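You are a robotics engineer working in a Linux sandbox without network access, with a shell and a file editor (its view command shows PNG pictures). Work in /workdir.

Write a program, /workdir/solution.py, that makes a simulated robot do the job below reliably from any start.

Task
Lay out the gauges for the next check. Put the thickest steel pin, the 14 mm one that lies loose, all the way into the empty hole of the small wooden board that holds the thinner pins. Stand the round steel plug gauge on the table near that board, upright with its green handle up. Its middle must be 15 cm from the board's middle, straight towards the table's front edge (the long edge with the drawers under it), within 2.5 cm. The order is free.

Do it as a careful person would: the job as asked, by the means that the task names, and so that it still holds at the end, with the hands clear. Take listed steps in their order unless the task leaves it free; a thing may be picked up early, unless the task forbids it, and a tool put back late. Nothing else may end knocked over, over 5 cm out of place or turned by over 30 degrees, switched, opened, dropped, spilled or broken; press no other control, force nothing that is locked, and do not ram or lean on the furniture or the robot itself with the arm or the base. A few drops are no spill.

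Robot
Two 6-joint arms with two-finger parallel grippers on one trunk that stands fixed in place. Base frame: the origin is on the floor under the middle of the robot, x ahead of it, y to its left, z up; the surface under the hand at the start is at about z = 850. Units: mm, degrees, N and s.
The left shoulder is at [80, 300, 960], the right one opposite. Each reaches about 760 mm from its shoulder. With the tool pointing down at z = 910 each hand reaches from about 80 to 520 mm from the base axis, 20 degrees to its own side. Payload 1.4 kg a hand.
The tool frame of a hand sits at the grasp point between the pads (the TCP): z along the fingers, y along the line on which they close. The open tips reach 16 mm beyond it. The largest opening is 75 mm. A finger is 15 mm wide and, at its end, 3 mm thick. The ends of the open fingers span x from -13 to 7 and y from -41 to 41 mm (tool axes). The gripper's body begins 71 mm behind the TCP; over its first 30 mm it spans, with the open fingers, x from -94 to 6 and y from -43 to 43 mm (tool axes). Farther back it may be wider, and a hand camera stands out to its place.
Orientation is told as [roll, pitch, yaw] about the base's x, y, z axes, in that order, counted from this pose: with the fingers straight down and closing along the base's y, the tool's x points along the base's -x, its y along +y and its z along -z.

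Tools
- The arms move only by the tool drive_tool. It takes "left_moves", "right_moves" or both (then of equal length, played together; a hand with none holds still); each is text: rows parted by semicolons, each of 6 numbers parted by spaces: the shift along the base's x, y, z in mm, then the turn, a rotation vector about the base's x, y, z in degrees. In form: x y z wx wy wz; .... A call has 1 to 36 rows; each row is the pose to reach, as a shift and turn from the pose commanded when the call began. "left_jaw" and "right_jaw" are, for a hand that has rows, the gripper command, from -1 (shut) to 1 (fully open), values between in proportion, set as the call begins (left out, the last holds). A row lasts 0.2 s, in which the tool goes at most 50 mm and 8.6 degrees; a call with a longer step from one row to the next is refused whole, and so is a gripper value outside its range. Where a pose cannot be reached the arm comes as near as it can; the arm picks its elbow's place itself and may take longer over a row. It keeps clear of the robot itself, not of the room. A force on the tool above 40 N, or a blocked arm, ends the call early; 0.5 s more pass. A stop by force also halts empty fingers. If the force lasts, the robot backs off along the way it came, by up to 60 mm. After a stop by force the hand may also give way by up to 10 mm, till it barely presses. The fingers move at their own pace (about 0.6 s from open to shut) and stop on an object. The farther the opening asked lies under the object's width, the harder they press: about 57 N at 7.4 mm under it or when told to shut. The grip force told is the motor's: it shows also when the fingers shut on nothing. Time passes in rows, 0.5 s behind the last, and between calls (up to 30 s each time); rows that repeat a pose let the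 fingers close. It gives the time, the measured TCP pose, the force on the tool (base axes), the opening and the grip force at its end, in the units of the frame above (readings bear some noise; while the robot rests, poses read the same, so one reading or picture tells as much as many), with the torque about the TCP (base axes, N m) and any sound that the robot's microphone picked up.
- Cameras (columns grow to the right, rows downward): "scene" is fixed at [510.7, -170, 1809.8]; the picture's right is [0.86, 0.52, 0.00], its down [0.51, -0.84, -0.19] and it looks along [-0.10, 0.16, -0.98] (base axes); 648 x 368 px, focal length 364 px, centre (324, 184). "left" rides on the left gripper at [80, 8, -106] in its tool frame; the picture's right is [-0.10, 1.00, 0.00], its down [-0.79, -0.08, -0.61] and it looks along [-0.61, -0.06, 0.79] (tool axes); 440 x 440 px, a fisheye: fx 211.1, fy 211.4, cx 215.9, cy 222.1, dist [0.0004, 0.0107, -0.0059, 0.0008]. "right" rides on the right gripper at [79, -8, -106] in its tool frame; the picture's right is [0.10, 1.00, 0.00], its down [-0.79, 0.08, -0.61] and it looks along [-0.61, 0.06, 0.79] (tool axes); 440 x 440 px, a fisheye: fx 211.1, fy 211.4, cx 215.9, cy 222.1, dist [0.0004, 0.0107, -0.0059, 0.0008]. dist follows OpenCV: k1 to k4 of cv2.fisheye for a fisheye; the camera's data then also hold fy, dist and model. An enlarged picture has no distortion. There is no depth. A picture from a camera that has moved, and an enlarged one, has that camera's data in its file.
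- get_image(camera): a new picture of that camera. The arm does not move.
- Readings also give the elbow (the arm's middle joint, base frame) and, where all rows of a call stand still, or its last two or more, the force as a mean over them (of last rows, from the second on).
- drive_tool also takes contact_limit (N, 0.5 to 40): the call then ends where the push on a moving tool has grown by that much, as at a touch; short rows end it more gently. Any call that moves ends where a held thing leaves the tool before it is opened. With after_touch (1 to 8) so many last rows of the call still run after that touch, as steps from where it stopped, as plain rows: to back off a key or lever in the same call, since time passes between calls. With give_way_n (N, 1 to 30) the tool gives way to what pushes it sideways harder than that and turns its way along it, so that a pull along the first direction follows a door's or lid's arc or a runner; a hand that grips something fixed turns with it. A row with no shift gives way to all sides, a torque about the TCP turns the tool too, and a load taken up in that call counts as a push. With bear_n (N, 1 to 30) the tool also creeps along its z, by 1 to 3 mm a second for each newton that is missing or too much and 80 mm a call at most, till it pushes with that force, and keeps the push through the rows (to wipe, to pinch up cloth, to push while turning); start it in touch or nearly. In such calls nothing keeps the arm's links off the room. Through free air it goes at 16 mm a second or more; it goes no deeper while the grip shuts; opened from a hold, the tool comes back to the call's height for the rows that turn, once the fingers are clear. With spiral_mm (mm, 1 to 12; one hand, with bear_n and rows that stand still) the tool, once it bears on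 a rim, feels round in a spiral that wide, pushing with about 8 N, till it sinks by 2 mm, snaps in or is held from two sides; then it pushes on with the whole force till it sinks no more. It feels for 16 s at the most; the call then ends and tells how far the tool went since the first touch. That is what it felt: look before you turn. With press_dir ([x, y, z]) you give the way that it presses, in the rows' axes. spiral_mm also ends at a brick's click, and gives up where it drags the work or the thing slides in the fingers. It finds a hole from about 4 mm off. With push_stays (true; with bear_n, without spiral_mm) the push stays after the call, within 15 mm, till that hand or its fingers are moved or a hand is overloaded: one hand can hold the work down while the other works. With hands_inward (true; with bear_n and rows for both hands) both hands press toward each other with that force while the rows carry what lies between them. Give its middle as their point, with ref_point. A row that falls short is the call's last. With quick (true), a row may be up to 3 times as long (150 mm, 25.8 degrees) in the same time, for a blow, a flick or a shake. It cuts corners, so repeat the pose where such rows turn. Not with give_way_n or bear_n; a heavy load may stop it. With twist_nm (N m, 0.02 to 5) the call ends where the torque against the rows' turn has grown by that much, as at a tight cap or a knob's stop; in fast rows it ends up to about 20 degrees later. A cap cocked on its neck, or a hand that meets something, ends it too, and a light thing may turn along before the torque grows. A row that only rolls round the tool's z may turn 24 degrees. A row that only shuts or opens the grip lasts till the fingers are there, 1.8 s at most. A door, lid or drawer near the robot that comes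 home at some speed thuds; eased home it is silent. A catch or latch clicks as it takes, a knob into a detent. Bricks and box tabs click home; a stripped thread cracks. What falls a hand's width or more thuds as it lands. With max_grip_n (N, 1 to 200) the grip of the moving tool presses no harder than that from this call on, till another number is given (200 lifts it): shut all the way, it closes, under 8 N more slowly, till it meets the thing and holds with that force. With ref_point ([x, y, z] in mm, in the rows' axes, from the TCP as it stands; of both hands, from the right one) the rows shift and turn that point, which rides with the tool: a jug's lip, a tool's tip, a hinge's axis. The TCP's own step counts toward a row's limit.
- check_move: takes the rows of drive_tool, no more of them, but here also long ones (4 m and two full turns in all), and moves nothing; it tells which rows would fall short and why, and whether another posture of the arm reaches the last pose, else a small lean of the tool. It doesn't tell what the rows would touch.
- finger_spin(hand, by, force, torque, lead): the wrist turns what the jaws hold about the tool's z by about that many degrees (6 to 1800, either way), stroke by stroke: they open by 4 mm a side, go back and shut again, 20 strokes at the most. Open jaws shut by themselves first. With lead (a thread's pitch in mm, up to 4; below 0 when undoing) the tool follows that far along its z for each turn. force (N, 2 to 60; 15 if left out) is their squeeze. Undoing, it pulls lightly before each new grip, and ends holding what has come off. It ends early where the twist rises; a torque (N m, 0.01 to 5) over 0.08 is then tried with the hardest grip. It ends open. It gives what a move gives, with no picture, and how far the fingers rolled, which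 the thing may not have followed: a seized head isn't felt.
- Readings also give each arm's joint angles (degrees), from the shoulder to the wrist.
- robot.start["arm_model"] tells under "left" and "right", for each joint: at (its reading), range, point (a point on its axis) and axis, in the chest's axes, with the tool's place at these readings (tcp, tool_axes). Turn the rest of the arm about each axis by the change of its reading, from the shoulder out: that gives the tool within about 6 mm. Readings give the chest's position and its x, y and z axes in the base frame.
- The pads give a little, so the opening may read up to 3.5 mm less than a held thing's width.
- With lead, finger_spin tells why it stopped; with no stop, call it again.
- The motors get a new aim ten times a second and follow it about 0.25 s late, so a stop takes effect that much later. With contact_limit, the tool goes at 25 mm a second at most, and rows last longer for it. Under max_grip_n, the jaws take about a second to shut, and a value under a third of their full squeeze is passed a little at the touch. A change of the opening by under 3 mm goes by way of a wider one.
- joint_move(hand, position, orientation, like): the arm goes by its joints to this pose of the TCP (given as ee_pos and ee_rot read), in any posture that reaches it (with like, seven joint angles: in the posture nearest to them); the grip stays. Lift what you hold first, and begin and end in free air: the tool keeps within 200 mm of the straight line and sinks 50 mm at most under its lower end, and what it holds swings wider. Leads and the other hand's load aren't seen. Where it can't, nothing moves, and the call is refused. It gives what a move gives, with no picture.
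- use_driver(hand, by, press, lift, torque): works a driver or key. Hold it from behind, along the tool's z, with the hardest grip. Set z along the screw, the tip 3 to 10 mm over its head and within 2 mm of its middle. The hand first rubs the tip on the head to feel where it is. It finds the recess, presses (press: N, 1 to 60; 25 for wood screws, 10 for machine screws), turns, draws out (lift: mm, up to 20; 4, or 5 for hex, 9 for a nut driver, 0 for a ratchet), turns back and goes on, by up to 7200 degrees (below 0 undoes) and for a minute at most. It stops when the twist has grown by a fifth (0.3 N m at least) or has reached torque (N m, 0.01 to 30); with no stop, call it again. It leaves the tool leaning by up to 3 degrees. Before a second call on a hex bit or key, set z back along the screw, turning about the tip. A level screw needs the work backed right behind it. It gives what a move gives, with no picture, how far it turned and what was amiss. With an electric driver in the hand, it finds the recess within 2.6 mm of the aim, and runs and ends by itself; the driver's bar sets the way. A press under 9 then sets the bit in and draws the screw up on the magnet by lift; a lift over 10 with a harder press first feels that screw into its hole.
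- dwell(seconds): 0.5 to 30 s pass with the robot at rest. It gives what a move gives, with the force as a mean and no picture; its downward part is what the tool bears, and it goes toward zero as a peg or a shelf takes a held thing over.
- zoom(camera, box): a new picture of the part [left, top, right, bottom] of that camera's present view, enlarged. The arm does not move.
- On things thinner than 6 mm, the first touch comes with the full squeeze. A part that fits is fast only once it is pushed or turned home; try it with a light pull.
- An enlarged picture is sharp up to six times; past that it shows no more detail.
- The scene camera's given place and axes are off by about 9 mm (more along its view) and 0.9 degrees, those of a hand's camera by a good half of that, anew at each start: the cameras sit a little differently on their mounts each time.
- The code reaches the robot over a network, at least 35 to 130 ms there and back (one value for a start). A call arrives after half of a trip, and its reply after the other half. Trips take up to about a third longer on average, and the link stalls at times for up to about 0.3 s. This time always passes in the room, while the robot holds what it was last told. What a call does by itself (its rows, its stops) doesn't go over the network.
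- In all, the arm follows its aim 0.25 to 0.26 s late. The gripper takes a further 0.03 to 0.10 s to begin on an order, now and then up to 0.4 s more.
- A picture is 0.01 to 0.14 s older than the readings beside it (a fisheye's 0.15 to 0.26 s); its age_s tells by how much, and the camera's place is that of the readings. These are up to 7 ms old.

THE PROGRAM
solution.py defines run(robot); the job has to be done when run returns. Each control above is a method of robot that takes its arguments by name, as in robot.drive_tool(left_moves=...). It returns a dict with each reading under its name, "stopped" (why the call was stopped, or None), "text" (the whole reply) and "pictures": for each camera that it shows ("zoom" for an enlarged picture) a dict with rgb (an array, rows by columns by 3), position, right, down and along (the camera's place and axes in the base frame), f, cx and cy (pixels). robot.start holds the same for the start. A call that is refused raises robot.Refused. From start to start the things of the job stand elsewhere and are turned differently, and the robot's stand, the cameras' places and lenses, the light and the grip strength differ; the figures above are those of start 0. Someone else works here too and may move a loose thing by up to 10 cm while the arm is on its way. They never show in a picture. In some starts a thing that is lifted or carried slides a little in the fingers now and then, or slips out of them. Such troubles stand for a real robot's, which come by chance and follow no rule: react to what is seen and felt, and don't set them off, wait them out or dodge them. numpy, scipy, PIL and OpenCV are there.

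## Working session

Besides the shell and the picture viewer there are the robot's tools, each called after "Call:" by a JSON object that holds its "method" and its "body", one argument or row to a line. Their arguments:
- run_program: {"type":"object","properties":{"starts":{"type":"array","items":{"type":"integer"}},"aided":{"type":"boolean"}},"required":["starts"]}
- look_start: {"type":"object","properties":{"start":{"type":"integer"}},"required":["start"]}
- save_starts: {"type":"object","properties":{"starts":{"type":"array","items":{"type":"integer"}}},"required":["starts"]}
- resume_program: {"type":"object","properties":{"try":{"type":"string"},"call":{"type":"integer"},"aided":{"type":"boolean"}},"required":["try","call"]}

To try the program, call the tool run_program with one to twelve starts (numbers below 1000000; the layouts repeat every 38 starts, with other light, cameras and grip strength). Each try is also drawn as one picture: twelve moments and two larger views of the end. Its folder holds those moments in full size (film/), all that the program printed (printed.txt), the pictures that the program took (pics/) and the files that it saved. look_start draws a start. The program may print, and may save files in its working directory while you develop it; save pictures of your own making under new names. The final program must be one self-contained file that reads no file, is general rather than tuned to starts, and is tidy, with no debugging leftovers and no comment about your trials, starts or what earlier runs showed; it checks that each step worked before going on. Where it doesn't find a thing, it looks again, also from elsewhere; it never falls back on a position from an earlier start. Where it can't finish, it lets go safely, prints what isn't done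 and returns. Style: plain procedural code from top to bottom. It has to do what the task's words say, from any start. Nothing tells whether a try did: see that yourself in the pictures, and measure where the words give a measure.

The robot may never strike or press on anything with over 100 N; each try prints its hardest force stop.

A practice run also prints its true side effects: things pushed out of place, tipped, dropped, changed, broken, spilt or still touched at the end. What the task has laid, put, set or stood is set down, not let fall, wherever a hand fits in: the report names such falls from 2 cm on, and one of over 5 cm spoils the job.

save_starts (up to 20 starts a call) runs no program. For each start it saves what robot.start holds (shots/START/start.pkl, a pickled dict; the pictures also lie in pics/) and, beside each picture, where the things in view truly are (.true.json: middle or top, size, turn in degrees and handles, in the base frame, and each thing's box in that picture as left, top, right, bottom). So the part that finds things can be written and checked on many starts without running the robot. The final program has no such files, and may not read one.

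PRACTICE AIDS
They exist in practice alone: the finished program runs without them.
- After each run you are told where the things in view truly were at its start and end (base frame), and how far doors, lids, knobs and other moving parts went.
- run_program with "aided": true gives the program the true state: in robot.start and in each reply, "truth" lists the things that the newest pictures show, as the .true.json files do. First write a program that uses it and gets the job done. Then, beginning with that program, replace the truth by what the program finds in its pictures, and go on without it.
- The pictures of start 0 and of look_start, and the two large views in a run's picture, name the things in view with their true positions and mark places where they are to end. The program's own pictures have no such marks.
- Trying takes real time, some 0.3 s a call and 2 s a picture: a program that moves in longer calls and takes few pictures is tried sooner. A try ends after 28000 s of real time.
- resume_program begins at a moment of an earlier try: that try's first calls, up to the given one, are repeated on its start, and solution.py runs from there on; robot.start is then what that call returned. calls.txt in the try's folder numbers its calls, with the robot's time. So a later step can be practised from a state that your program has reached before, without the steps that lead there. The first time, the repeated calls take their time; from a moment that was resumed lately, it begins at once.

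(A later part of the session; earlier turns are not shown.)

```bash
cd /workdir; ls; wc -l src/*.py; cat src/a_head.py src/b_arm.py
```

```text
__pycache__
dev
pics
runs
shots
solution.py
src
src_v1
src_v2
src_v3
src_v4
src_v5
start0
summ.py
   81 src/a_head.py
  177 src/b_arm.py
  180 src/c_fit.py
  161 src/d_survey.py
  280 src/e_job.py
  162 src/f_insert.py
 1041 total
"""Lay out the gauges: the plug gauge goes in front of the board, the loose 14 mm pin into the board's empty hole.

Things are found by fitting their outlines to the pictures. The right hand carries the plug gauge. The left hand
picks the pin up and passes it to the right hand, which can reach the hole with the pin upright, label up.
Lengths are in mm and forces in N. A pose is a place and a matrix whose columns are the axes.
"""
from itertools import product

import cv2
import numpy as np
from scipy.spatial.transform import Rotation

TABLE = 850.0
PLUG_DISTANCE, PLUG_SLACK = 150.0, 12.0
WORK_AREA = 380.0  # the radius round the board in which the pin is looked for
PIN_RADIUS, PIN_HALF, PIN_WEIGHT = 7.0, 35.0, 0.83
LABEL = (17.0, 29.0)  # from the pin's middle to the edges of its label
DISC_RADIUS, DISC_HEIGHT, HANDLE_RADIUS, PLUG_HEIGHT, PLUG_WEIGHT = 37.0, 23.0, 10.7, 125.0, 9.5
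BOARD_HALF, BOARD_ROUNDING = np.array([25.0, 85.0, 15.0]), 1.5
HOLE, HOLE_RADIUS, HOLE_DEPTH = np.array([0.0, -64.0, 0.0]), 7.1, 22.0

UP = np.array([0.0, 0.0, 1.0])
TOOL_DOWN = np.diag([-1.0, 1.0, -1.0])
JOINTS = [0, 1, 3, 4, 5, 6]
MARGINS = np.radians([3, 3, 35, 3, 18, 3])  # kept from the joints' ends; a straight elbow or a folded wrist is hard to steer
STIFFNESS = np.array([80.0, 80.0, 80.0, 10.0, 10.0, 10.0])  # N m per radian
STICTION = np.radians([0.18, 0.5, 0.5, 0.35, 0.18, 0.18])
HOLE_PITCH = 65.0  # degrees between straight down and the fingers that hold the pin upright
FAINT = 1.5  # grey levels per pixel at which an edge begins to count
GRID = np.stack(np.meshgrid(np.arange(220, 860, 2.0), np.arange(-460, 520, 2.0), indexing='ij'), -1)

STATE = {}


# Geometry

def unit(vectors):
    return vectors / np.linalg.norm(vectors, axis=-1, keepdims=True)


def distance(a, b):
    """The distance between two places, seen from above."""
    return np.linalg.norm(a[..., :2] - b[..., :2], axis=-1)


def rotation(vector):
    return cv2.Rodrigues(np.asarray(vector, float))[0]


def turn_between(start, end):
    return Rotation.from_matrix(end @ start.T).as_rotvec()


def align(start, end):
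    """The least rotation that takes one direction to another."""
    axis = np.cross(start, end)
    sine = np.linalg.norm(axis)
    return rotation(axis * np.arctan2(sine, start @ end) / max(sine, 1e-9))


def upright(yaw):
    return rotation(np.radians(yaw) * UP)


def lying(yaw):
    """The axes of a pin on the table: z along it, y up."""
    return upright(yaw)[:, [1, 2, 0]]


def end_for_end(place, axes):
    return place, axes * [-1, 1, -1]


def attitude(pitch, yaw, roll=0.0):
    """The tool's axes with the fingers raised by pitch from straight down, towards yaw, and rolled about themselves."""
    return Rotation.from_euler('yz', [-pitch, yaw], degrees=True).as_matrix() @ TOOL_DOWN @ upright(roll)


def heading(direction):
    return np.degrees(np.arctan2(direction[1], direction[0]))


# The arms

def bearing(hand, place):
    return heading(place - STATE['arm_model'][hand]['point'][0])


def forward(hand, joints, corrected=True):
    """The tool's pose and the Jacobian at these joint readings, corrected by what the hand's camera has shown."""
    model, (offsets, shift) = STATE['arm_model'][hand], STATE[hand + ' error'] * corrected
    axes, shift = np.array(STATE['chest axes'], float).T, np.array(STATE['chest position'], float) + shift
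    lines = []
    for angle, index in zip(joints, JOINTS):
        axis, point = unit(np.array(model['axis'][index])), np.array(model['point'][index])
        lines.append((axes @ axis, axes @ point + shift))
        turn = rotation(axis * (angle - np.radians(model['at'][index])))
        shift = shift + axes @ (point - turn @ point)
        axes = axes @ turn
    place = axes @ np.array(model['tcp']) + shift
    directions, points = np.array(lines).transpose(1, 0, 2)
    axes = rotation(offsets @ directions[3:]) @ axes @ np.array(model['tool_axes']).T
    return place, axes, np.vstack([np.cross(directions, place - points).T, directions.T])


def inverse(hand, place, axes, joints=None, margins=MARGINS, corrected=True):
    """The joint readings nearest to a pose, sought from these or from a plain posture, and by how much they miss it."""
    model = STATE['arm_model'][hand]
    if joints is None:
        joints = np.radians(np.r_[model['axis'][0][2] * bearing(hand, place), np.array(model['at'])[JOINTS[1:]]])
    low, high = np.radians(np.array(model['range'])[JOINTS]).T
    low, high, weight = low + margins, high - margins, np.array([1, 1, 1, 200, 200, 200.0])
    joints = np.clip(joints, low, high)
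    for _ in range(60):
        now, now_axes, jacobian = forward(hand, joints, corrected)
        miss, scaled = weight * np.r_[place - now, turn_between(now_axes, axes)], weight[:, None] * jacobian
        scaled[:, np.where(miss @ scaled < 0, joints <= low, joints >= high)] = 0
        step = np.linalg.solve(scaled.T @ scaled + (100 * np.linalg.norm(miss) + 1) * np.eye(6), miss @ scaled)
        joints = np.clip(joints + step, low, high)
        if np.abs(step).max() < 1e-4:
            break
    return joints, np.linalg.norm(miss)


def joints_now(hand):
    axes = Rotation.from_euler('xyz', STATE[hand + '_ee_rot'], degrees=True).as_matrix() @ TOOL_DOWN
    return inverse(hand, STATE[hand + '_ee_pos'], axes, np.radians(STATE[hand + '_joint angles'])[JOINTS], 0, False)[0]


def tool_pose(hand):
    return forward(hand, joints_now(hand))[:2]


def in_tool(hand, place, axes):
    now, now_axes = tool_pose(hand)
    return (place - now) @ now_axes, now_axes.T @ axes


def from_tool(hand, held):
    now, now_axes = tool_pose(hand)
    return now + now_axes @ held[0], now_axes @ held[1]


def level(hand, place, axes, up, known):
    """Correct the hand's readings so that a thing it sees stands level at its known height or place.

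    The correction is a turn about each wrist axis and a shift. Gives the thing's pose, or None if the correction is
    too large to believe, in which case it is dropped.
    """
    seen, up, (offsets, shift) = in_tool(hand, place, axes), up @ axes, STATE[hand + ' error']
    for _ in range(3):
        tilt = np.cross(from_tool(hand, seen)[1] @ up, UP)
        offsets += np.linalg.pinv(forward(hand, joints_now(hand))[2][3:5, 3:]) @ tilt[:2]
    place = from_tool(hand, seen)[0]
    shift += known - place if np.ndim(known) else (known - place[2]) * UP
    dbg('level', hand, shift, np.degrees(offsets))
    if abs(shift[2]) > 25 or np.linalg.norm(offsets) > np.radians(14):
        dbg('STOPPED', 'implausible level')
        STATE[hand + ' error'] = np.zeros((2, 3))
        return None
    return from_tool(hand, seen)


def reachable(hand, *poses):
    joints = None
    for pose in poses:
        joints, miss = inverse(hand, *pose, joints)
        if miss > 1:
            return False
    return True


def leading(hand, joints, load, lead):
    """The pose to command so that the soft arm comes to rest at these joint readings under this load."""
    levers = forward(hand, joints)[2][2]
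    return forward(hand, joints + 0.001 * levers * load / STIFFNESS + lead, False)[:2]


def stations_along(hand, joints, path):
    """The path from the present posture, with a load at each station; a wide turn goes the way round that the wrist can."""
    stations = [forward(hand, joints)[:2] + (STATE[hand + ' load'],)]
    for place, axes, *load in path:
        start, start_axes, start_load = stations[-1]
        if np.linalg.norm(turn_between(start_axes, axes)) > np.radians(100):
            first, last = inverse(hand, start, start_axes)[0], inverse(hand, place, axes)[0]
            stations += [(start + part * (place - start), forward(hand, first + part * (last - first))[1], start_load) for part in (1 / 3, 2 / 3)]
        stations.append((place, axes, load[0] if load else start_load))
    return stations


def send(robot, hand, rows, **options):
    options[hand + '_moves'] = '; '.join(' '.join('%.2f' % value for value in row) for row in rows)
    try:
        STATE.update(robot.drive_tool(**options))
    except robot.Refused:
        dbg('REFUSED')
        return False
    return not STATE['stopped'] and 'out of reach' not in STATE['text']


def move(robot, hand, path, speed=25.0, wiggle=0.0, **options):
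    """Go through stations (place, axes) or (place, axes, load) at about speed mm a row; False if it was stopped.

    A load is the weight that the hand bears from there on. Below zero the hand presses down instead.
    """
    lead, joints = STATE[hand + ' lead'], STATE[hand + ' aim'] if STATE[hand + ' load'] < 0 else joints_now(hand)
    stations = stations_along(hand, joints, path)
    spans = [max(np.linalg.norm((b[0] - a[0]) * [1, 1, 1.6]) / speed + abs(b[2] - a[2]) / 2.5,
                 np.linalg.norm(turn_between(a[1], b[1])) / np.radians(min(5.5, speed / 2)), 1e-3)
             for a, b in zip(stations, stations[1:])]
    marks = np.r_[0, np.cumsum(spans)]
    share = np.linspace(0, 1, int(max(marks[-1] * 1.25, 3)) + 2)[1:]
    aims = [leading(hand, joints, stations[0][2], lead)]
    for row, mark in enumerate(marks[-1] * np.minimum(0.6 * share + 0.2 * (1 - np.cos(np.pi * share)), 1)):
        leg = np.searchsorted(marks, mark) - 1
        part = (mark - marks[leg]) / spans[leg]
        (a, a_axes, a_load), (b, b_axes, b_load) = stations[leg:leg + 2]
        following = inverse(hand, a + part * (b - a), rotation(part * turn_between(a_axes, b_axes)) @ a_axes, joints)[0]
        lead, joints = np.clip(lead + 8 * (following - joints), -STICTION, STICTION), following
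        sway = np.eye(6)[4] * np.radians(wiggle) * (1, 1, -1, -1)[row % 4] * (row < len(share) - 2)
        (last, last_axes), (place, axes) = aims[-1], leading(hand, joints, a_load + part * (b_load - a_load), lead + sway)
        turn = turn_between(last_axes, axes)
        pieces = int(max(np.linalg.norm(place - last) / 48, np.linalg.norm(turn) / np.radians(8.2))) + 1
        aims += [(last + k * (place - last), rotation(k * turn) @ last_axes) for k in np.arange(1, pieces + 1) / pieces]
    for first in range(0, len(aims) - 1, 36):
        origin, origin_axes = aims[first]
        rows = [np.r_[place - origin, np.degrees(turn_between(origin_axes, axes))] for place, axes in aims[first + 1:first + 37]]
        if not send(robot, hand, rows, **options):
            STATE[hand + ' load'], STATE[hand + ' lead'] = 0.0, np.zeros(6)
            return False
    STATE[hand + ' load'], STATE[hand + ' aim'] = stations[-1][2], joints
    STATE[hand + ' lead'] = lead if stations[-1][2] < 0 else np.clip(lead + joints - joints_now(hand), -STICTION, STICTION)
    dbg('move', hand, path[-1][0], 'miss', path[-1][0] - tool_pose(hand)[0], np.degrees(turn_between(tool_pose(hand)[1], path[-1][1])))
    return True


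def jaws(hand, opening):
    return {hand + '_jaw': min(opening / 37.5 - 1, 1.0)}


def set_jaws(robot, hand, opening):
    send(robot, hand, np.zeros((1, 6)), **jaws(hand, opening))
    dbg('jaws', hand, STATE[hand + '_finger_gap'])


def holds(hand, width):
    return abs(STATE[hand + '_finger_gap'] - (width - 1)) < 3


def park(robot, hand, place=(300, 370, 1090), pitch=35, yaw=15):
    """Lift the hand over everything on the table and take it to its own side."""
    side = 1 if hand == 'left' else -1
    now, axes = tool_pose(hand)
    goal = np.array(place) * [1.0, side, 1]
    if np.linalg.norm(goal - now) > 60:
        above = now + max(1050 - now[2], 0) * UP - 30 * upright(bearing(hand, now))[:, 0]
        move(robot, hand, [(above, axes, 0.0), (goal, attitude(pitch, side * yaw))])
```

```bash
cd /workdir; cat src/c_fit.py src/d_survey.py
```

```text
# Outlines, in a thing's own frame and as seen from an eye in that frame

def stroke(points, inner, eye, rounding=0.0):
    """An edge as rows of a point and the outward normal of the plane in which the eye sees it."""
    normals = unit(np.cross(np.gradient(points, axis=0), points - eye))
    normals *= np.sign(np.sum(normals * (points - inner), 1))[:, None]
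    return np.c_[points + rounding * normals, normals]


def line(start, end, count):
    return np.linspace(start, end, 2 * count + 1)[1::2]


def ring(radius, height, first, last, count):
    angles = line(first, last, count)
    return np.c_[radius * np.cos(angles), radius * np.sin(angles), np.full(count, height)]


def cylinder(eye, radius, low, high, rounding, sides, ends):
    """The outline of a cylinder round z; sides and ends give the number of points on each part."""
    facing, half = np.arctan2(eye[1], eye[0]), np.arccos(min(radius / np.hypot(eye[0], eye[1]), 1))
    strokes = [np.zeros((0, 6))]
    for angle in (facing - half, facing + half) if half > 0.3 else ():
        foot = radius * np.array([np.cos(angle), np.sin(angle), 0])
        strokes.append(stroke(line(foot + (low + 2) * UP, foot + (high - 2) * UP, sides), (low + high) / 2 * UP, eye))
    for height, seen, count in ((low + rounding, eye[2] < low, ends[0]), (high - rounding, eye[2] > high, ends[1])):
        if count and (seen or half > 0.3):
            arc = (facing + half, facing + 2 * np.pi - half) if seen else (facing - half, facing + half)
            strokes.append(stroke(ring(radius - rounding, height, *arc, count), (low + high) / 2 * UP, eye, rounding))
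    return np.vstack(strokes)


def pin_outline(eye):
    return cylinder(eye, PIN_RADIUS, -PIN_HALF, PIN_HALF, 0.9, 24, (14, 14))


def label_outline(eye):
    """The label's edges. From close by they belong to the pin's outline, or they would be taken for its end."""
    facing = np.arctan2(eye[1], eye[0])
    return np.vstack([stroke(ring(PIN_RADIUS, height, facing - 1.2, facing + 1.2, 8), np.zeros(3), eye) for height in LABEL])


def pin_and_label_outline(eye):
    return np.vstack([pin_outline(eye), label_outline(eye)])


def pin_top_outline(eye):
    return np.vstack([cylinder(eye, PIN_RADIUS, -8, PIN_HALF, 0.9, 20, (0, 16)), label_outline(eye)])


def plug_outline(eye):
    rim = stroke(ring(DISC_RADIUS - 0.5, DISC_HEIGHT, 0, 2 * np.pi, 50), DISC_HEIGHT * UP, eye)
    return np.vstack([rim, cylinder(eye, DISC_RADIUS, 0, DISC_HEIGHT, 1.0, 6, (20, 0)),
                      cylinder(eye, HANDLE_RADIUS, DISC_HEIGHT, PLUG_HEIGHT, 0.0, 24, (0, 14))])


def board_outline(eye):
    core, middle, strokes = BOARD_HALF - BOARD_ROUNDING, -BOARD_HALF[2] * UP, []
    for along in range(3):
        for signs in ((-1, -1), (-1, 1), (1, -1), (1, 1)):
            start, end = core * np.insert(signs, along, -1), core * np.insert(signs, along, 1)
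            faces = np.delete((eye - middle - start) * np.sign(start) > BOARD_ROUNDING, along)
            if faces.sum() == 1:
                strokes.append(stroke(middle + line(start, end, int(core[along] / 3) + 4), middle, eye, BOARD_ROUNDING))
    return np.vstack(strokes)


def board_and_hole_outline(eye):
    return np.vstack([board_outline(eye), stroke(ring(HOLE_RADIUS, 0, 0, 2 * np.pi, 30) + HOLE, HOLE, eye)])


def finger_outline(eye, gap):
    strokes = []
    for side in (-1, 1):
        corners = np.array([[-21.8, 0, -4], [-5, 0, 16], [5, 2, 16], [6, 6.5, -14]]) * [1, side, 1] + [0, side * gap / 2, 0]
        strokes += [stroke(line(a, b, count), corners.mean(0), eye) for a, b, count in zip(corners, corners[1:], (16, 6, 16))]
    return np.vstack(strokes)


# Fitting an outline to a picture

def project(camera, points):
    offset = np.asarray(points, float) - camera['position']
    depth = np.maximum(offset @ camera['along'], 1e-3)
    return np.stack([camera['cx'] - 0.5 + camera['f'] * (offset @ camera['right']) / depth,
                     camera['cy'] - 0.5 + camera['f'] * (offset @ camera['down']) / depth], -1)


def slopes(rgb):
    """The change of colour to the right and downward."""
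    colour = cv2.cvtColor(rgb, cv2.COLOR_RGB2Lab) * np.float32([1, 1.5, 1.5])
    return np.array(np.gradient(cv2.GaussianBlur(colour, (0, 0), 1.1), axis=(1, 0)))


def sharp_slopes(picture, background):
    """The slopes without the soft edges of shadows, and without the edges that the background picture has too."""
    found = slopes(picture['rgb'])
    strength = np.linalg.norm(found, axis=(0, 3)) + 1e-3
    kept = cv2.morphologyEx(strength, cv2.MORPH_TOPHAT, cv2.getStructuringElement(cv2.MORPH_ELLIPSE, (9, 9)))
    if background:
        gain = np.median((picture['rgb'] + 1.0) / (background['rgb'] + 1.0))
        before = slopes(cv2.convertScaleAbs(background['rgb'], alpha=gain))
        for shift in np.mgrid[-2:3, -2:3].reshape(2, -1).T:
            kept = np.minimum(kept, np.linalg.norm(found - np.roll(before, shift, (1, 2)), axis=(0, 3)))
    return found * (kept / strength)[..., None]


def edge_field(right, down):
    """Edge directions as doubled angles, of length 1 on clear edges and near 0 on faint ones."""
    strength = (right ** 2 + down ** 2).sum(2)
    doubled = np.dstack([(right ** 2 - down ** 2).sum(2), (2 * right * down).sum(2)])
    return doubled / (strength + FAINT ** 2)[..., None]


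def search(picture, field, outline, place, axes, spread, random):
    """The pose near the guess whose outline lies best on the picture's edges, from coarse to fine, and some close to it."""
    edges = outline((picture['position'] - place) @ axes)
    scale = picture['f'] / ((place - picture['position']) @ picture['along'])
    lever = np.c_[edges[:, 3:], np.cross(edges[:, :3], edges[:, 3:])] * spread * scale
    grip = lever.T @ lever / len(lever)
    poses = random.normal(size=(5000, 6))
    for blur in np.geomspace(np.clip(np.sqrt(grip.trace()) / 5, 2, 9), 1.2, 6):
        sharp = np.pad(cv2.GaussianBlur(field, (0, 0), blur) - cv2.GaussianBlur(field, (0, 0), 3 * blur), ((1, 1), (1, 1), (0, 0)))
        turns = (axes @ Rotation.from_rotvec(poses[:, 3:] * spread[3:]).as_matrix()).transpose(0, 2, 1)
        pixels = project(picture, edges[:, :3] @ turns + (place + (poses[:, :3] * spread[:3]) @ axes.T)[:, None])
        columns, rows = np.clip(np.rint(pixels) + 1, 0, np.array(sharp.shape[1::-1]) - 1).astype(int).transpose(2, 0, 1)
        normals = edges[:, 3:] @ turns
        doubled = (normals @ picture['right'] + 1j * (normals @ picture['down'])) ** 2
        score = np.mean(sharp[rows, columns, 0] * doubled.real + sharp[rows, columns, 1] * doubled.imag, 1)
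        best = poses[np.argsort(-score * np.exp(-np.sum(poses ** 2, 1) / 150))[:60]]
        step = np.linalg.cholesky(np.linalg.inv(grip / blur ** 2 + 4 * np.eye(6)))
        poses = np.vstack([best, np.repeat(best, 30, 0) + random.normal(size=(1800, 6)) @ step.T * 0.7])
    nearby = random.normal(size=(2, 6)) @ np.linalg.cholesky(np.linalg.inv(grip / 16 + 4 * np.eye(6))).T
    return (best[0] + np.vstack([np.zeros(6), nearby, -nearby])) * spread


def refine(picture, right, down, outline, place, axes, spread, pose):
    """Least squares on the edges found across the outline; also the share of the outline that was seen."""
    for reach in (6, 5, 4, 3, 3, 3):
        now, now_axes = place + axes @ pose[:3], axes @ rotation(pose[3:])
        edges = outline((picture['position'] - now) @ now_axes)
        arms, normals = edges[:, :3] @ now_axes.T, edges[:, 3:] @ now_axes.T
        across = np.c_[normals @ picture['right'], normals @ picture['down']]
        size = np.linalg.norm(across, axis=1) * ((now + arms - picture['position']) @ picture['along']) / picture['f']
        across, steps = unit(across), np.arange(-reach - 1, reach + 1.1, 0.5)
        profile = 0
        for slide in (-2, 0, 2):
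            spots = (project(picture, now + arms) + slide * across[:, ::-1] * [1, -1])[:, None] + steps[:, None] * across[:, None]
            dx, dy = (cv2.remap(slope, spots.astype(np.float32), None, cv2.INTER_CUBIC) for slope in (right, down))
            profile = profile + (dx * across[:, 0, None, None] + dy * across[:, 1, None, None]) / 3
        profile = np.linalg.norm(profile, axis=2)
        before, middle, after = profile[:, :-2], profile[:, 1:-1], profile[:, 2:]
        peaks = (middle > before) & (middle >= after) & (middle > np.maximum(0.4 * middle.max(1, keepdims=True), 0.7 * FAINT))
        pick = np.arange(len(peaks)), np.argmax(peaks * np.arange(1, peaks.shape[1] + 1), 1)
        bend = np.minimum(before[pick] - 2 * middle[pick] + after[pick], -1e-6)
        offset = steps[pick[1] + 1] + 0.25 * np.clip((before[pick] - after[pick]) / bend, -1, 1)
        clear = peaks[pick] * middle[pick] ** 2 / (middle[pick] ** 2 + FAINT ** 2)
        lever = np.c_[normals @ axes, np.cross(arms, normals) @ axes] / size[:, None]
        change = np.zeros(6)
        for _ in range(4):
            agree = clear / (1 + ((offset - lever @ change) / (reach / 4)) ** 2)
            change = np.linalg.solve(lever.T @ (lever * agree[:, None]) / 4 + np.diag(spread ** -2), lever.T @ (agree * offset) / 4 - pose / spread ** 2)
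        pose = pose + change
    seen = np.mean(clear * (np.abs(offset - lever @ change) < 1.5))
    return place + axes @ pose[:3], axes @ rotation(pose[3:]), seen


def fit(picture, outline, place, axes, shift, turn, background=None):
    """Fit a thing whose guessed pose is uncertain by shift (mm) and turn (degrees) along its own axes.

    Gives its place, its axes and the share of its outline that the picture shows.
    """
    spread, random = np.r_[shift, np.radians(turn)], np.random.default_rng(0)
    right, down = sharp_slopes(picture, background)
    poses = np.vstack([np.zeros(6)] + [search(picture, edge_field(right, down), outline, place, axes, spread, random) for _ in range(3)])
    best = max((refine(picture, right, down, outline, place, axes, spread, pose) for pose in poses), key=lambda result: result[2])
    note_fit(picture, outline, place, axes, best)
    return best


# Finding the things

def look(robot, camera, points, margin):
    """An enlarged picture of these points and a margin round them."""
    lens, view = STATE['lenses'][camera], {}
    if camera != 'scene':
        STATE.update(robot.dwell(seconds=0.5))
        place, axes = tool_pose(camera)
        view = {key: axes @ value + (place if key == 'position' else 0) for key, value in STATE[camera + ' mount'].items()}
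    offsets = np.array(points) - {**lens, **view}['position']
    x, y, z = (offsets @ {**lens, **view}[key] for key in ('right', 'down', 'along'))
    stretch = 1 / z if camera == 'scene' else np.arctan2(np.hypot(x, y), z) / np.hypot(x, y)
    pixels = lens['f'] * np.c_[x, y] * stretch[:, None] + [lens['cx'], lens['cy']]
    pad, size = margin * lens['f'] / np.linalg.norm(offsets.mean(0)), np.array(lens['rgb'].shape[1::-1])
    box = np.r_[np.clip(pixels.min(0) - pad, 0, size - 20), np.clip(pixels.max(0) + pad, 20, size)]
    return {**robot.zoom(camera=camera, box=[int(value) for value in box])['pictures']['zoom'], **view}


def calibrate(robot, hand):
    """Find where the hand's camera sits from the fingertips that it sees."""
    (place, axes), lens = tool_pose(hand), STATE['lenses'][hand]
    STATE[hand + ' mount'] = {key: (lens[key] - (place if key == 'position' else 0)) @ axes for key in ('position', 'right', 'down', 'along')}
    picture = look(robot, hand, [place + axes @ [5, y, z] for y in (-45, 45) for z in (16, -20)], 14)
    place, axes = tool_pose(hand)
    fingers, _, seen = fit(picture, lambda eye: finger_outline(eye, STATE[hand + '_finger_gap']), place, axes, [6] * 3, [0.01] * 3)
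    if seen > 0.6:
        STATE[hand + ' mount']['position'] -= (fingers - place) @ axes


def top_view(picture, height):
    """The picture laid out on the level grid at that height over the table."""
    pixels = project(picture, np.dstack([GRID, np.full(GRID.shape[:2], TABLE + height)]))
    return cv2.remap(picture['rgb'], pixels.astype(np.float32), None, cv2.INTER_CUBIC, borderMode=cv2.BORDER_REPLICATE)


def patches(picture, height, hues, saturation):
    """Patches of one colour as (middle, long side, short side, heading of the long side)."""
    view = cv2.GaussianBlur(top_view(picture, height), (0, 0), 1).astype(np.float32) + 8
    hue, strength, _ = cv2.split(cv2.cvtColor(view / np.median(view[80:240], (0, 1)), cv2.COLOR_RGB2HSV))
    mask = np.uint8((hue > hues[0]) & (hue < hues[1]) & (strength > saturation))
    mask = cv2.morphologyEx(cv2.morphologyEx(mask, cv2.MORPH_CLOSE, np.ones((5, 5))), cv2.MORPH_OPEN, np.ones((3, 3)))
    found = []
    for contour in cv2.findContours(mask, cv2.RETR_EXTERNAL, cv2.CHAIN_APPROX_NONE)[0]:
        middle, sides, angle = cv2.minAreaRect(np.float32(GRID[contour[:, 0, 1], contour[:, 0, 0]]))
        found.append((np.array(middle), max(sides), min(sides), angle + 90 * (sides[1] > sides[0])))
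    return found


def board_guesses(picture):
    wood = sorted(patches(picture, 20, (5, 45), 0.25), key=lambda patch: abs(patch[1] - 175) + abs(patch[2] - 55))
    return [(np.r_[middle, TABLE + 2 * BOARD_HALF[2]], upright(angle % 180 - 90)) for middle, _, _, angle in wood[:3]]


def plug_guesses(picture, board):
    """The handle's top is at the far end of a narrow green patch."""
    green = sorted(patches(picture, PLUG_HEIGHT, (90, 175), 0.2), key=lambda patch: abs(patch[2] - 22) + distance(patch[0], board) / 30)
    return [(np.r_[middle + unit(middle - picture['position'][:2]) * (length - width) / 2, TABLE], np.eye(3)) for middle, length, width, _ in green[:4]]


def pin_guesses(picture, things):
    """Short straight bars on the free table top, the clearest first."""
    field = edge_field(*slopes(top_view(picture, PIN_RADIUS))[::-1])
    x, y = np.mgrid[-64:65:2, -64:65:2]
    yaws, scores = np.arange(0, 180, 10), []
    for yaw in np.radians(yaws):
        along, across = np.abs(x * np.cos(yaw) + y * np.sin(yaw)), np.abs(y * np.cos(yaw) - x * np.sin(yaw))
        bar, ends, beside = (along < 33) & (across < 9), (abs(along - 52) < 10) & (across < 9), (along < 33) & (abs(across - 19) < 5)
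        kernel = bar / bar.sum() - ends / ends.sum() - 0.5 * beside / beside.sum()
        scores.append(cv2.filter2D(np.maximum(field @ [-np.cos(2 * yaw), -np.sin(2 * yaw)], 0), -1, kernel))
    spots = np.dstack([GRID, np.full(GRID.shape[:2], TABLE + PIN_RADIUS)])
    free = (clearance(spots, things) > 3) & (edge_clearance(spots, things) > 5) & (distance(spots, things['board'][0]) < WORK_AREA)
    score, best, guesses = np.max(scores, 0) * free, np.argmax(scores, 0), []
    for _ in range(5):
        spot = np.unravel_index(np.argmax(score), score.shape)
        guesses.append((spots[spot], lying(yaws[best[spot]])))
        score[distance(spots, spots[spot]) < 30] = -1
    return guesses


def label_contrast(picture, place, axes):
    """How clearly the picture shows both edges of the label at the end of the pin that z points to."""
    eye = (picture['position'] - place) @ axes
    facing = np.arctan2(eye[1], eye[0])
    surface = np.array([ring(PIN_RADIUS, height, facing - 1.1, facing + 1.1, 30) for height in np.arange(LABEL[0] - 4, LABEL[1] + 4.1, 0.5)])
    grey = cv2.remap(np.float32(picture['rgb']).mean(2), np.float32(project(picture, place + surface @ axes.T)), None, cv2.INTER_LINEAR)
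    brightness = np.log(cv2.blur(grey, (5, 2)) + 20)
    steps = brightness[4:] - brightness[:-4]
    return max(np.minimum(sign * steps[:13], -sign * steps[-13:]).max() for sign in (1, -1))


def towards_label(picture, pin):
    """A lying pin's pose with z towards its label. A hidden label is taken to be on the side where it was last expected."""
    lead = label_contrast(picture, *pin) - label_contrast(picture, *end_for_end(*pin))
    if (lead if abs(lead) > 0.2 else pin[1][:, 2] @ STATE['label side']) < 0:
        pin = end_for_end(*pin)
    STATE['label side'] = pin[1][:, 2]
    dbg('LABEL', lead, STATE['label side'])
    return pin


def front_edge(picture, board):
    """The first long straight edge between the board and the robot: a point on it and the way out over it."""
    contrast = np.linalg.norm(slopes(top_view(picture, 0))[1], axis=2)
    rows, columns = np.flatnonzero(GRID[:, 0, 0] < board[0] - 120), np.flatnonzero(np.abs(GRID[0, :, 1] - board[1]) < 260)
    yaws = np.arange(-15, 15.1, 0.25)
    slants = np.tan(np.radians(yaws))[:, None, None] * (columns - columns.mean())
    lines = np.median(contrast[np.maximum(np.rint(rows[:, None] - slants), 0).astype(int), columns], 2)
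    last = np.flatnonzero(lines.max(0) > 0.4 * lines.max())[-1]
    yaw = yaws[np.argmax(lines[:, max(last - 4, 0):last + 1].max(1))]
    return np.array([GRID[last, 0, 0], board[1], TABLE]), -upright(yaw)[:, 0]


def confirm(robot, camera, guesses, outline, size, shift, turn, enough):
    """The fitted pose of the guess that enlarged pictures bear out best, or None."""
    best = None
    for place, axes in guesses:
        *pose, seen = fit(look(robot, camera, [place], size), outline, place, axes, shift, turn)
        if seen > 0.75:
            return pose
        if seen > enough:
            best, enough = pose, seen
    return best


def overview(robot, camera):
    if camera == 'scene':
        return robot.get_image(camera=camera)['pictures'][camera]
    return look(robot, camera, [(x, y, TABLE) for x in (360, 700) for y in (-230, 230)], 0)


def survey(robot, camera, things, with_pin):
    """Add what this camera finds: the board together with the plug gauge and the table's front edge, and the loose pin."""
    picture, (shift, height, tilt) = overview(robot, camera), (6, 3, 0.5) if camera == 'scene' else (12, 15, 4)
    truth()
    board = confirm(robot, camera, board_guesses(picture), board_and_hole_outline, 120, [shift, shift, height], [tilt, tilt, 3], 0.42)
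    if board and camera != 'scene':
        board = level(camera, *board, board[1][:, 2], things['board'][0] if things else TABLE + 2 * BOARD_HALF[2])
        picture, height, tilt = overview(robot, camera), 5, 1
    if board and not things:
        plug = confirm(robot, camera, plug_guesses(picture, board[0]), plug_outline, 100, [2 * shift, 2 * shift, height], [tilt, tilt, 0.01], 0.45)
        if plug:
            edge, out = front_edge(picture, board[0])
            things.update(board=board, plug=plug[0], edge=edge, out=out)
    if things and with_pin:
        pin = confirm(robot, camera, pin_guesses(picture, things), pin_outline, 60, [shift, height, shift + 2], [tilt, 6, 0.01], 0.6)
        if pin:
            things['pin'] = towards_label(look(robot, camera, [pin[0]], 60), pin)
    dbg('SURVEY', camera, *['%s %s' % (key, value[0] if key in ('board', 'pin') else value) for key, value in things.items()])


def find_things(robot, with_pin):
    """Look from above with the hands out of the way, then with the hands elsewhere, then through the hands' cameras."""
    things = {}
    for camera, resting in (('scene', ()), ('scene', ((220, 480, 1140), 40, 45)), ('left', ()), ('right', ())):
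        for hand in sorted(('left', 'right'), key=lambda hand: hand == camera):
            park(robot, hand, *(((330, 170, 1150), 38, -22) if hand == camera else resting))
        survey(robot, camera, things, with_pin)
        if things and ('pin' in things or not with_pin):
            break
    return things
```

```bash
cd /workdir; cat src/e_job.py
```

```text
# Keeping clear

def plug_clearance(points, things):
    radial, height = distance(points, things['plug']), points[..., 2] - TABLE
    return np.minimum(np.maximum(radial - DISC_RADIUS, height - DISC_HEIGHT), np.maximum(radial - HANDLE_RADIUS, height - PLUG_HEIGHT))


def board_clearance(points, things):
    """How far each point is from the board and the row of pins in it."""
    across, along, height = np.moveaxis((points - things['board'][0]) @ things['board'][1], -1, 0)
    return np.minimum(np.max([abs(across) - BOARD_HALF[0], abs(along) - BOARD_HALF[1], height], 0),
                      np.max([abs(across) - PIN_RADIUS, abs(along) + HOLE[1] - PIN_RADIUS, height - 2 * PIN_HALF + HOLE_DEPTH], 0))


def pin_clearance(points, things):
    """How far each point is from the loose pin, seen from above."""
    if 'pin' not in things:
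        return np.full(points.shape[:-1], np.inf)
    place, axes = things['pin']
    along = np.clip((points - place) @ axes[:, 2], -PIN_HALF, PIN_HALF)
    return distance(points, place + along[..., None] * axes[:, 2]) - PIN_RADIUS


def edge_clearance(points, things):
    return (things['edge'] - points) @ things['out']


def clearance(points, things):
    return np.minimum(plug_clearance(points, things), board_clearance(points, things))


def hull(opening):
    """Points that fill the fingers, the gripper's body and the camera, in the tool's frame."""
    fingers = [(x, side * (opening / 2 + y), 16 - back) for side in (-1, 1) for back in range(0, 76, 15)
               for x in np.linspace(6, -5 - 0.84 * back, 4) for y in (0, 2 + back ** 2 / 220)]
    body = np.mgrid[-94:6:6j, -43:43:5j, -190:-71:7j].reshape(3, -1).T
    camera = np.mgrid[25:95:4j, -23:23:3j, -121:-91:3j].reshape(3, -1).T
    return np.vstack([fingers, body, camera])


def swept(path, opening):
    """The points that the hand passes along a path of poses."""
    points = hull(opening)
    poses = path[:1] + [(a + part * (b - a), rotation(part * turn_between(a_axes, b_axes)) @ a_axes)
                        for (a, a_axes), (b, b_axes) in zip(path, path[1:]) for part in np.arange(1, 12) / 11]
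    return np.vstack([place + points @ axes.T for place, axes in poses])


def room(path, opening, things):
    return clearance(swept(path, opening), things).min()


def over_table(spot, axes, gap):
    """The pose over this spot in which the hand's lowest point is that far above the table."""
    return np.r_[spot[:2], TABLE + gap - (hull(2 * PIN_RADIUS) @ axes[2]).min()], axes


# The plug gauge

def plug_goal(things):
    return np.r_[things['board'][0][:2], TABLE] + PLUG_DISTANCE * things['out']


def plug_route(things, goal):
    """A turning point that takes the disc round the board and the pin, without a long detour."""
    start = things['plug']
    turns = (start + goal) / 2 + np.mgrid[-150:151:15, -150:151:15, 0:1].reshape(3, -1).T
    parts = np.linspace(0, 1, 15)[:, None, None]
    points = np.vstack([start + parts * (turns - start), goal + parts * (turns - goal)])
    gaps = np.min([gap(points, things) for gap in (board_clearance, pin_clearance, edge_clearance)], 0) - DISC_RADIUS
    crowding = np.mean(np.maximum(45 - gaps, 0) ** 2, 0)
    return turns[np.argmin(distance(turns, start) + distance(turns, goal) + crowding)]


def plug_grip(place, rise=0.0):
    return place + (PLUG_HEIGHT - 23 + rise) * UP, attitude(52, bearing('right', place))


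def move_plug(robot, things, goal):
    """Take the plug gauge by its handle and set it down at the goal."""
    plug, turn = things['plug'], plug_route(things, goal)
    for back, rise, shift, tilt in ((75, 80, 20, 5), (38, 28, 5, 1.5), (0, 0, 4, 1)):
        place, axes = plug_grip(plug, rise)
        if not move(robot, 'right', [(place - back * upright(bearing('right', plug))[:, 0], axes)], 25 if rise > 50 else 12, **jaws('right', 75)):
            return
        picture = look(robot, 'right', [plug, plug + PLUG_HEIGHT * UP], 35 + 2 * shift)
        place, axes, seen = fit(picture, plug_outline, plug, np.eye(3), [shift] * 3, [tilt, tilt, 0.01])
        found = seen > 0.55 and np.linalg.norm(place - plug) < 4 * shift and level('right', place, axes, axes[:, 2], TABLE)
        if not found:
            break
        plug = found[0]
    else:
        set_jaws(robot, 'right', 0)
        if holds('right', 2 * HANDLE_RADIUS):
            offset = (plug - things['plug']) * [1, 1, 0]
            turn, goal = turn + offset, goal + offset
            # One call from lifting to setting down: at rest under this weight the arm counts as blocked.
            if not move(robot, 'right', [plug_grip(plug, 5) + (PLUG_WEIGHT,), plug_grip(plug, 22), plug_grip(turn, 22),
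                                         plug_grip(goal, 22), plug_grip(goal), plug_grip(goal) + (0.0,)], 26) and holds('right', 2 * HANDLE_RADIUS):
                move(robot, 'right', [plug_grip(np.r_[tool_pose('right')[0][:2], TABLE], -10)], 10)
        set_jaws(robot, 'right', 75)
    place, axes = tool_pose('right')
    move(robot, 'right', [(place - 60 * axes[:, 2], axes, 0.0)], 15)


# Picking the pin up

def pin_grip(pin, style, rise=0.0):
    """The tool's pose that takes a lying pin near one end, with the fingertips on the table.

    The style tells which end stays free (1 is the label's), whether that end points away from the hand's camera (1)
    or towards it (-1), and the hand's pitch and lean.
    """
    end, side, pitch, lean = style
    free = end * pin[1][:, 2]
    axes = rotation(np.radians(lean) * free) @ attitude(pitch, heading(side * free))
    depth = 16 - (PIN_RADIUS - 5 * np.sin(np.radians(pitch))) / np.cos(np.radians(pitch))
    return pin[0] - 24 * free - depth * axes[:, 2] + rise * UP, axes


def plan_pin_grip(things, choices=(('left', 1), ('left', -1), ('right', 1), ('right', -1))):
    """The hand and style of the plainest grip that is in reach and clear of the other things, or None."""
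    pin = things['pin']
    slants = sorted(product((8, 15, 22, 30, 38), (0, -10, 10, -20, 20, -30, 30)), key=lambda slant: slant[0] + slant[1] ** 2 / 12)
    for hand, end in choices:
        outward = upright(bearing(hand, pin[0]))[:, 0]
        for slant, side in product(slants, (1, -1) if end * pin[1][:, 2] @ outward > 0 else (-1, 1)):
            path = [pin_grip(pin, (end, side, *slant), rise) for rise in (-10, 80)]
            if room(path, 34, things) > 5 and reachable(hand, *path, (path[0][0] + 10 * outward, path[0][1])):
                return hand, (end, side, *slant)
    return None


def pick_pin(robot, things, hand, style):
    """Lift the pin a little off the table; gives its pose in the tool's frame, or None."""
    pin, axes = things['pin'][0], lying(heading(things['pin'][1][:, 2]))
    place, tool_axes = pin_grip((pin, axes), style)
    if not move(robot, hand, [(place - 60 * upright(bearing(hand, pin))[:, 0] + 170 * UP, tool_axes)], **jaws(hand, 34)):
        return None
    for rise, shift, turn in ((80, 18, 4), (28, 4, 2), (0, 3, 1)):
        place, tool_axes = pin_grip((pin, axes), style, rise)
        if not move(robot, hand, [(place, tool_axes)] + [(place, tool_axes, -1.5)] * (rise == 0), 20 if rise > 50 else 8):
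            return None
        picture = look(robot, hand, [pin - PIN_HALF * axes[:, 2], pin + PIN_HALF * axes[:, 2]], 14 + 2 * shift)
        place, axes, seen = fit(picture, pin_and_label_outline, pin, axes, [shift, shift * 0.6, shift], [turn, turn * 1.5, 0.01])
        found = seen > 0.48 and np.linalg.norm(place - pin) < 4 * shift and (place, axes)
        if found and rise:
            found = level(hand, place, axes, unit(UP - axes[2, 2] * axes[:, 2]), TABLE + PIN_RADIUS)
        if not found:
            return None
        pin, axes = found[0], lying(heading(found[1][:, 2]))
    place, held_axes = in_tool(hand, pin, axes)
    held = place * [1, 0, 1], align(held_axes[:, 2], unit(held_axes[:, 2] * [1, 0, 1])) @ held_axes
    set_jaws(robot, hand, 0)
    place, axes = tool_pose(hand)
    if holds(hand, 2 * PIN_RADIUS) and move(robot, hand, [(place + 35 * UP, axes, PIN_WEIGHT)], 10) and holds(hand, 2 * PIN_RADIUS):
        return held
    set_jaws(robot, hand, 34)
    return None


def holding(held, axes, end, direction):
    """The tool's pose, near these axes, that has the held pin reach from that end in that direction."""
    axes = align(axes @ held[1][:, 2], direction) @ axes
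    return end - axes @ (held[0] - PIN_HALF * held[1][:, 2]), axes


def plan_laying(things, hand, held):
    """The tool's pose that lays the held pin on a free spot, if possible one well within the left hand's reach, or None."""
    spots = plug_goal(things) + np.mgrid[-75:46:30, -150:181:30, 0:1].reshape(3, -1).T
    merits = np.minimum(np.minimum(clearance(spots, things), edge_clearance(spots, things)), 90) + 0.05 * spots[:, 1]
    options = sorted(product(zip(merits, spots), (0, 40, -40, 80, -80, 120, -120)), key=lambda option: 0.1 * abs(option[1]) - option[0][0])
    anywhere = None
    for (_, spot), turn in options:
        axes = attitude(0, bearing(hand, spot) + turn)
        pin, pin_axes = spot + PIN_RADIUS * UP, lying(heading(axes @ held[1][:, 2]))
        place, axes = holding(held, axes, pin - PIN_HALF * pin_axes[:, 2], pin_axes[:, 2])
        place = np.maximum(place, over_table(place, axes, 0)[0])
        path = [(place, axes), (place + 60 * UP, axes)]
        if room(path, 34, things) > 20 and reachable(hand, *path):
            if plan_pin_grip({**things, 'pin': (pin + 30 * upright(bearing('left', pin))[:, 0], pin_axes)}, [('left', 1)]):
                return place, axes
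            anywhere = anywhere or (place, axes)
    return anywhere


def lay_pin(robot, things, hand, held):
    """Put the held pin back on the table."""
    park(robot, 'right' if hand == 'left' else 'left')
    pose = plan_laying(things, hand, held)
    dbg('LAY', hand, pose and pose[0])
    if not pose:
        return
    (now, now_axes), (place, axes) = tool_pose(hand), pose
    for height in (935, 990, 1060):
        way = [(np.r_[now[:2], max(now[2] + 20, height)], now_axes), (np.r_[place[:2], height], axes)]
        if room(way, 34, things) > 45:
            break
    if move(robot, hand, way + [(place + 30 * UP, axes)], 20):
        # The hand stays behind its aim once it has met the table.
        for depth in (12, 24, 36):
            move(robot, hand, [(place - depth * UP, axes, 0.0)], 5)
            if tool_pose(hand)[0][2] > place[2] - depth + 6:
                break
        set_jaws(robot, hand, 34)
        STATE['label side'] = axes @ held[1][:, 2]
        move(robot, hand, [(place + 70 * UP, axes)], 10)


# Passing the pin to the right hand

def grip_for_hole():
    """The pose in the right tool's frame of a pin that is held near its top, ready for the hole."""
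    axes = attitude(HOLE_PITCH, 0).T
    return np.array([0, 0, 3.0]) - 24 * axes[:, 2], axes


def plan_meeting(things, held):
    """The right tool's pose and the left hand's way to it: low, over a free part of the table and far from its edge."""
    now, now_axes = tool_pose('left')
    spots = np.mgrid[400:561:20, -120:211:30, 1045:1196:30].reshape(3, -1).T.astype(float)
    below = spots * [1, 1, 0] + TABLE * UP
    risk = np.maximum(70 - clearance(below, things), 0) + np.maximum(155 - edge_clearance(below, things), 0)
    # The hand turns so that the free end points up; the swing is the angle between the two hands' fingers, seen from above.
    pitch, roll, swings = (80, 0, (105, 120, 90)) if held[1][0, 2] < 0 else (52, -165, (120, 105, 135))
    enough = min(30, room([(now, now_axes)], 14, things) - 3)
    costs = spots[:, 2] + 2 * risk + 0.1 * distance(spots, now)
    for (_, spot), gap in sorted(product(zip(costs, spots), (35, 85, 150)), key=lambda option: option[0][0] + option[1]):
        yaw = bearing('right', spot)
        for swing in swings:
            left_axes = attitude(pitch, yaw - swing, roll)
            direction = left_axes @ held[1][:, 2]
            right = spot, align(UP, direction) @ attitude(HOLE_PITCH, yaw)
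            end = spot + right[1] @ grip_for_hole()[0] - PIN_HALF * direction
            meet, wait = (holding(held, left_axes, end + rise * direction, direction) for rise in (15, -55))
            turning = [over_table(spot, axes, gap) for axes in (now_axes, attitude(40, yaw - swing, roll / 2), left_axes)]
            way = [over_table(now, now_axes, gap), *turning, (wait[0] - 45 * left_axes[:, 2], left_axes)]
            if (room([right], 40, things) > 25 and reachable('right', right, (spot + 15 * UP, right[1]))
                    and room(way[:2], 14, things) > enough and room(way[1:] + [wait, meet], 34, things) > 30
                    and reachable('left', *way[1:], wait, meet)):
                return right, way
    return None


def hand_over(robot, things, held):
    """Bring the pin's free end up between the right hand's fingers, under its camera; True once that hand alone has it."""
    plan = plan_meeting(things, held)
    if not plan or not move(robot, 'left', plan[1], 15) or not move(robot, 'right', [plan[0]], **jaws('right', 40)):
        return False
    middle, axes = from_tool('right', grip_for_hole())
    direction = axes[:, 2]
    frame = [middle + 50 * direction, middle - 80 * direction]
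    background = look(robot, 'right', frame, 15)
    for below, shift, turn in [(55, 14, 4), (25, 5, 2), (0, 3, 1.5)] + [(0, 2, 1)] * 4:
        move(robot, 'left', [holding(held, plan[1][-1][1], middle - (PIN_HALF + below) * direction, direction)], 12 if below > 50 else 8)
        if not holds('left', 2 * PIN_RADIUS):
            return False
        picture = look(robot, 'right', frame, 15)
        place, axes, seen = fit(picture, pin_top_outline, *from_tool('left', held), [shift] * 3, [turn, turn, 0.01], background)
        truth()
        if seen < 0.42:
            return False
        held, middle = in_tool('left', place, axes), from_tool('right', grip_for_hole())[0]
        dbg('offset', (place - middle) @ from_tool('right', grip_for_hole())[1], np.degrees(np.cross(axes[:, 2], direction)))
        if np.linalg.norm(place - middle) < 2.5:
            break
    if np.linalg.norm(place - middle) > 7:
        return False
    set_jaws(robot, 'right', 0)
    if not holds('right', 2 * PIN_RADIUS):
        set_jaws(robot, 'right', 40)
        return False
    set_jaws(robot, 'left', 34)
    STATE['left load'], STATE['right load'] = 0.0, PIN_WEIGHT
    place, axes = tool_pose('left')
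    move(robot, 'left', [(place - 70 * axes[:, 2], axes)], 12)
    park(robot, 'left')
    return holds('right', 2 * PIN_RADIUS)
```

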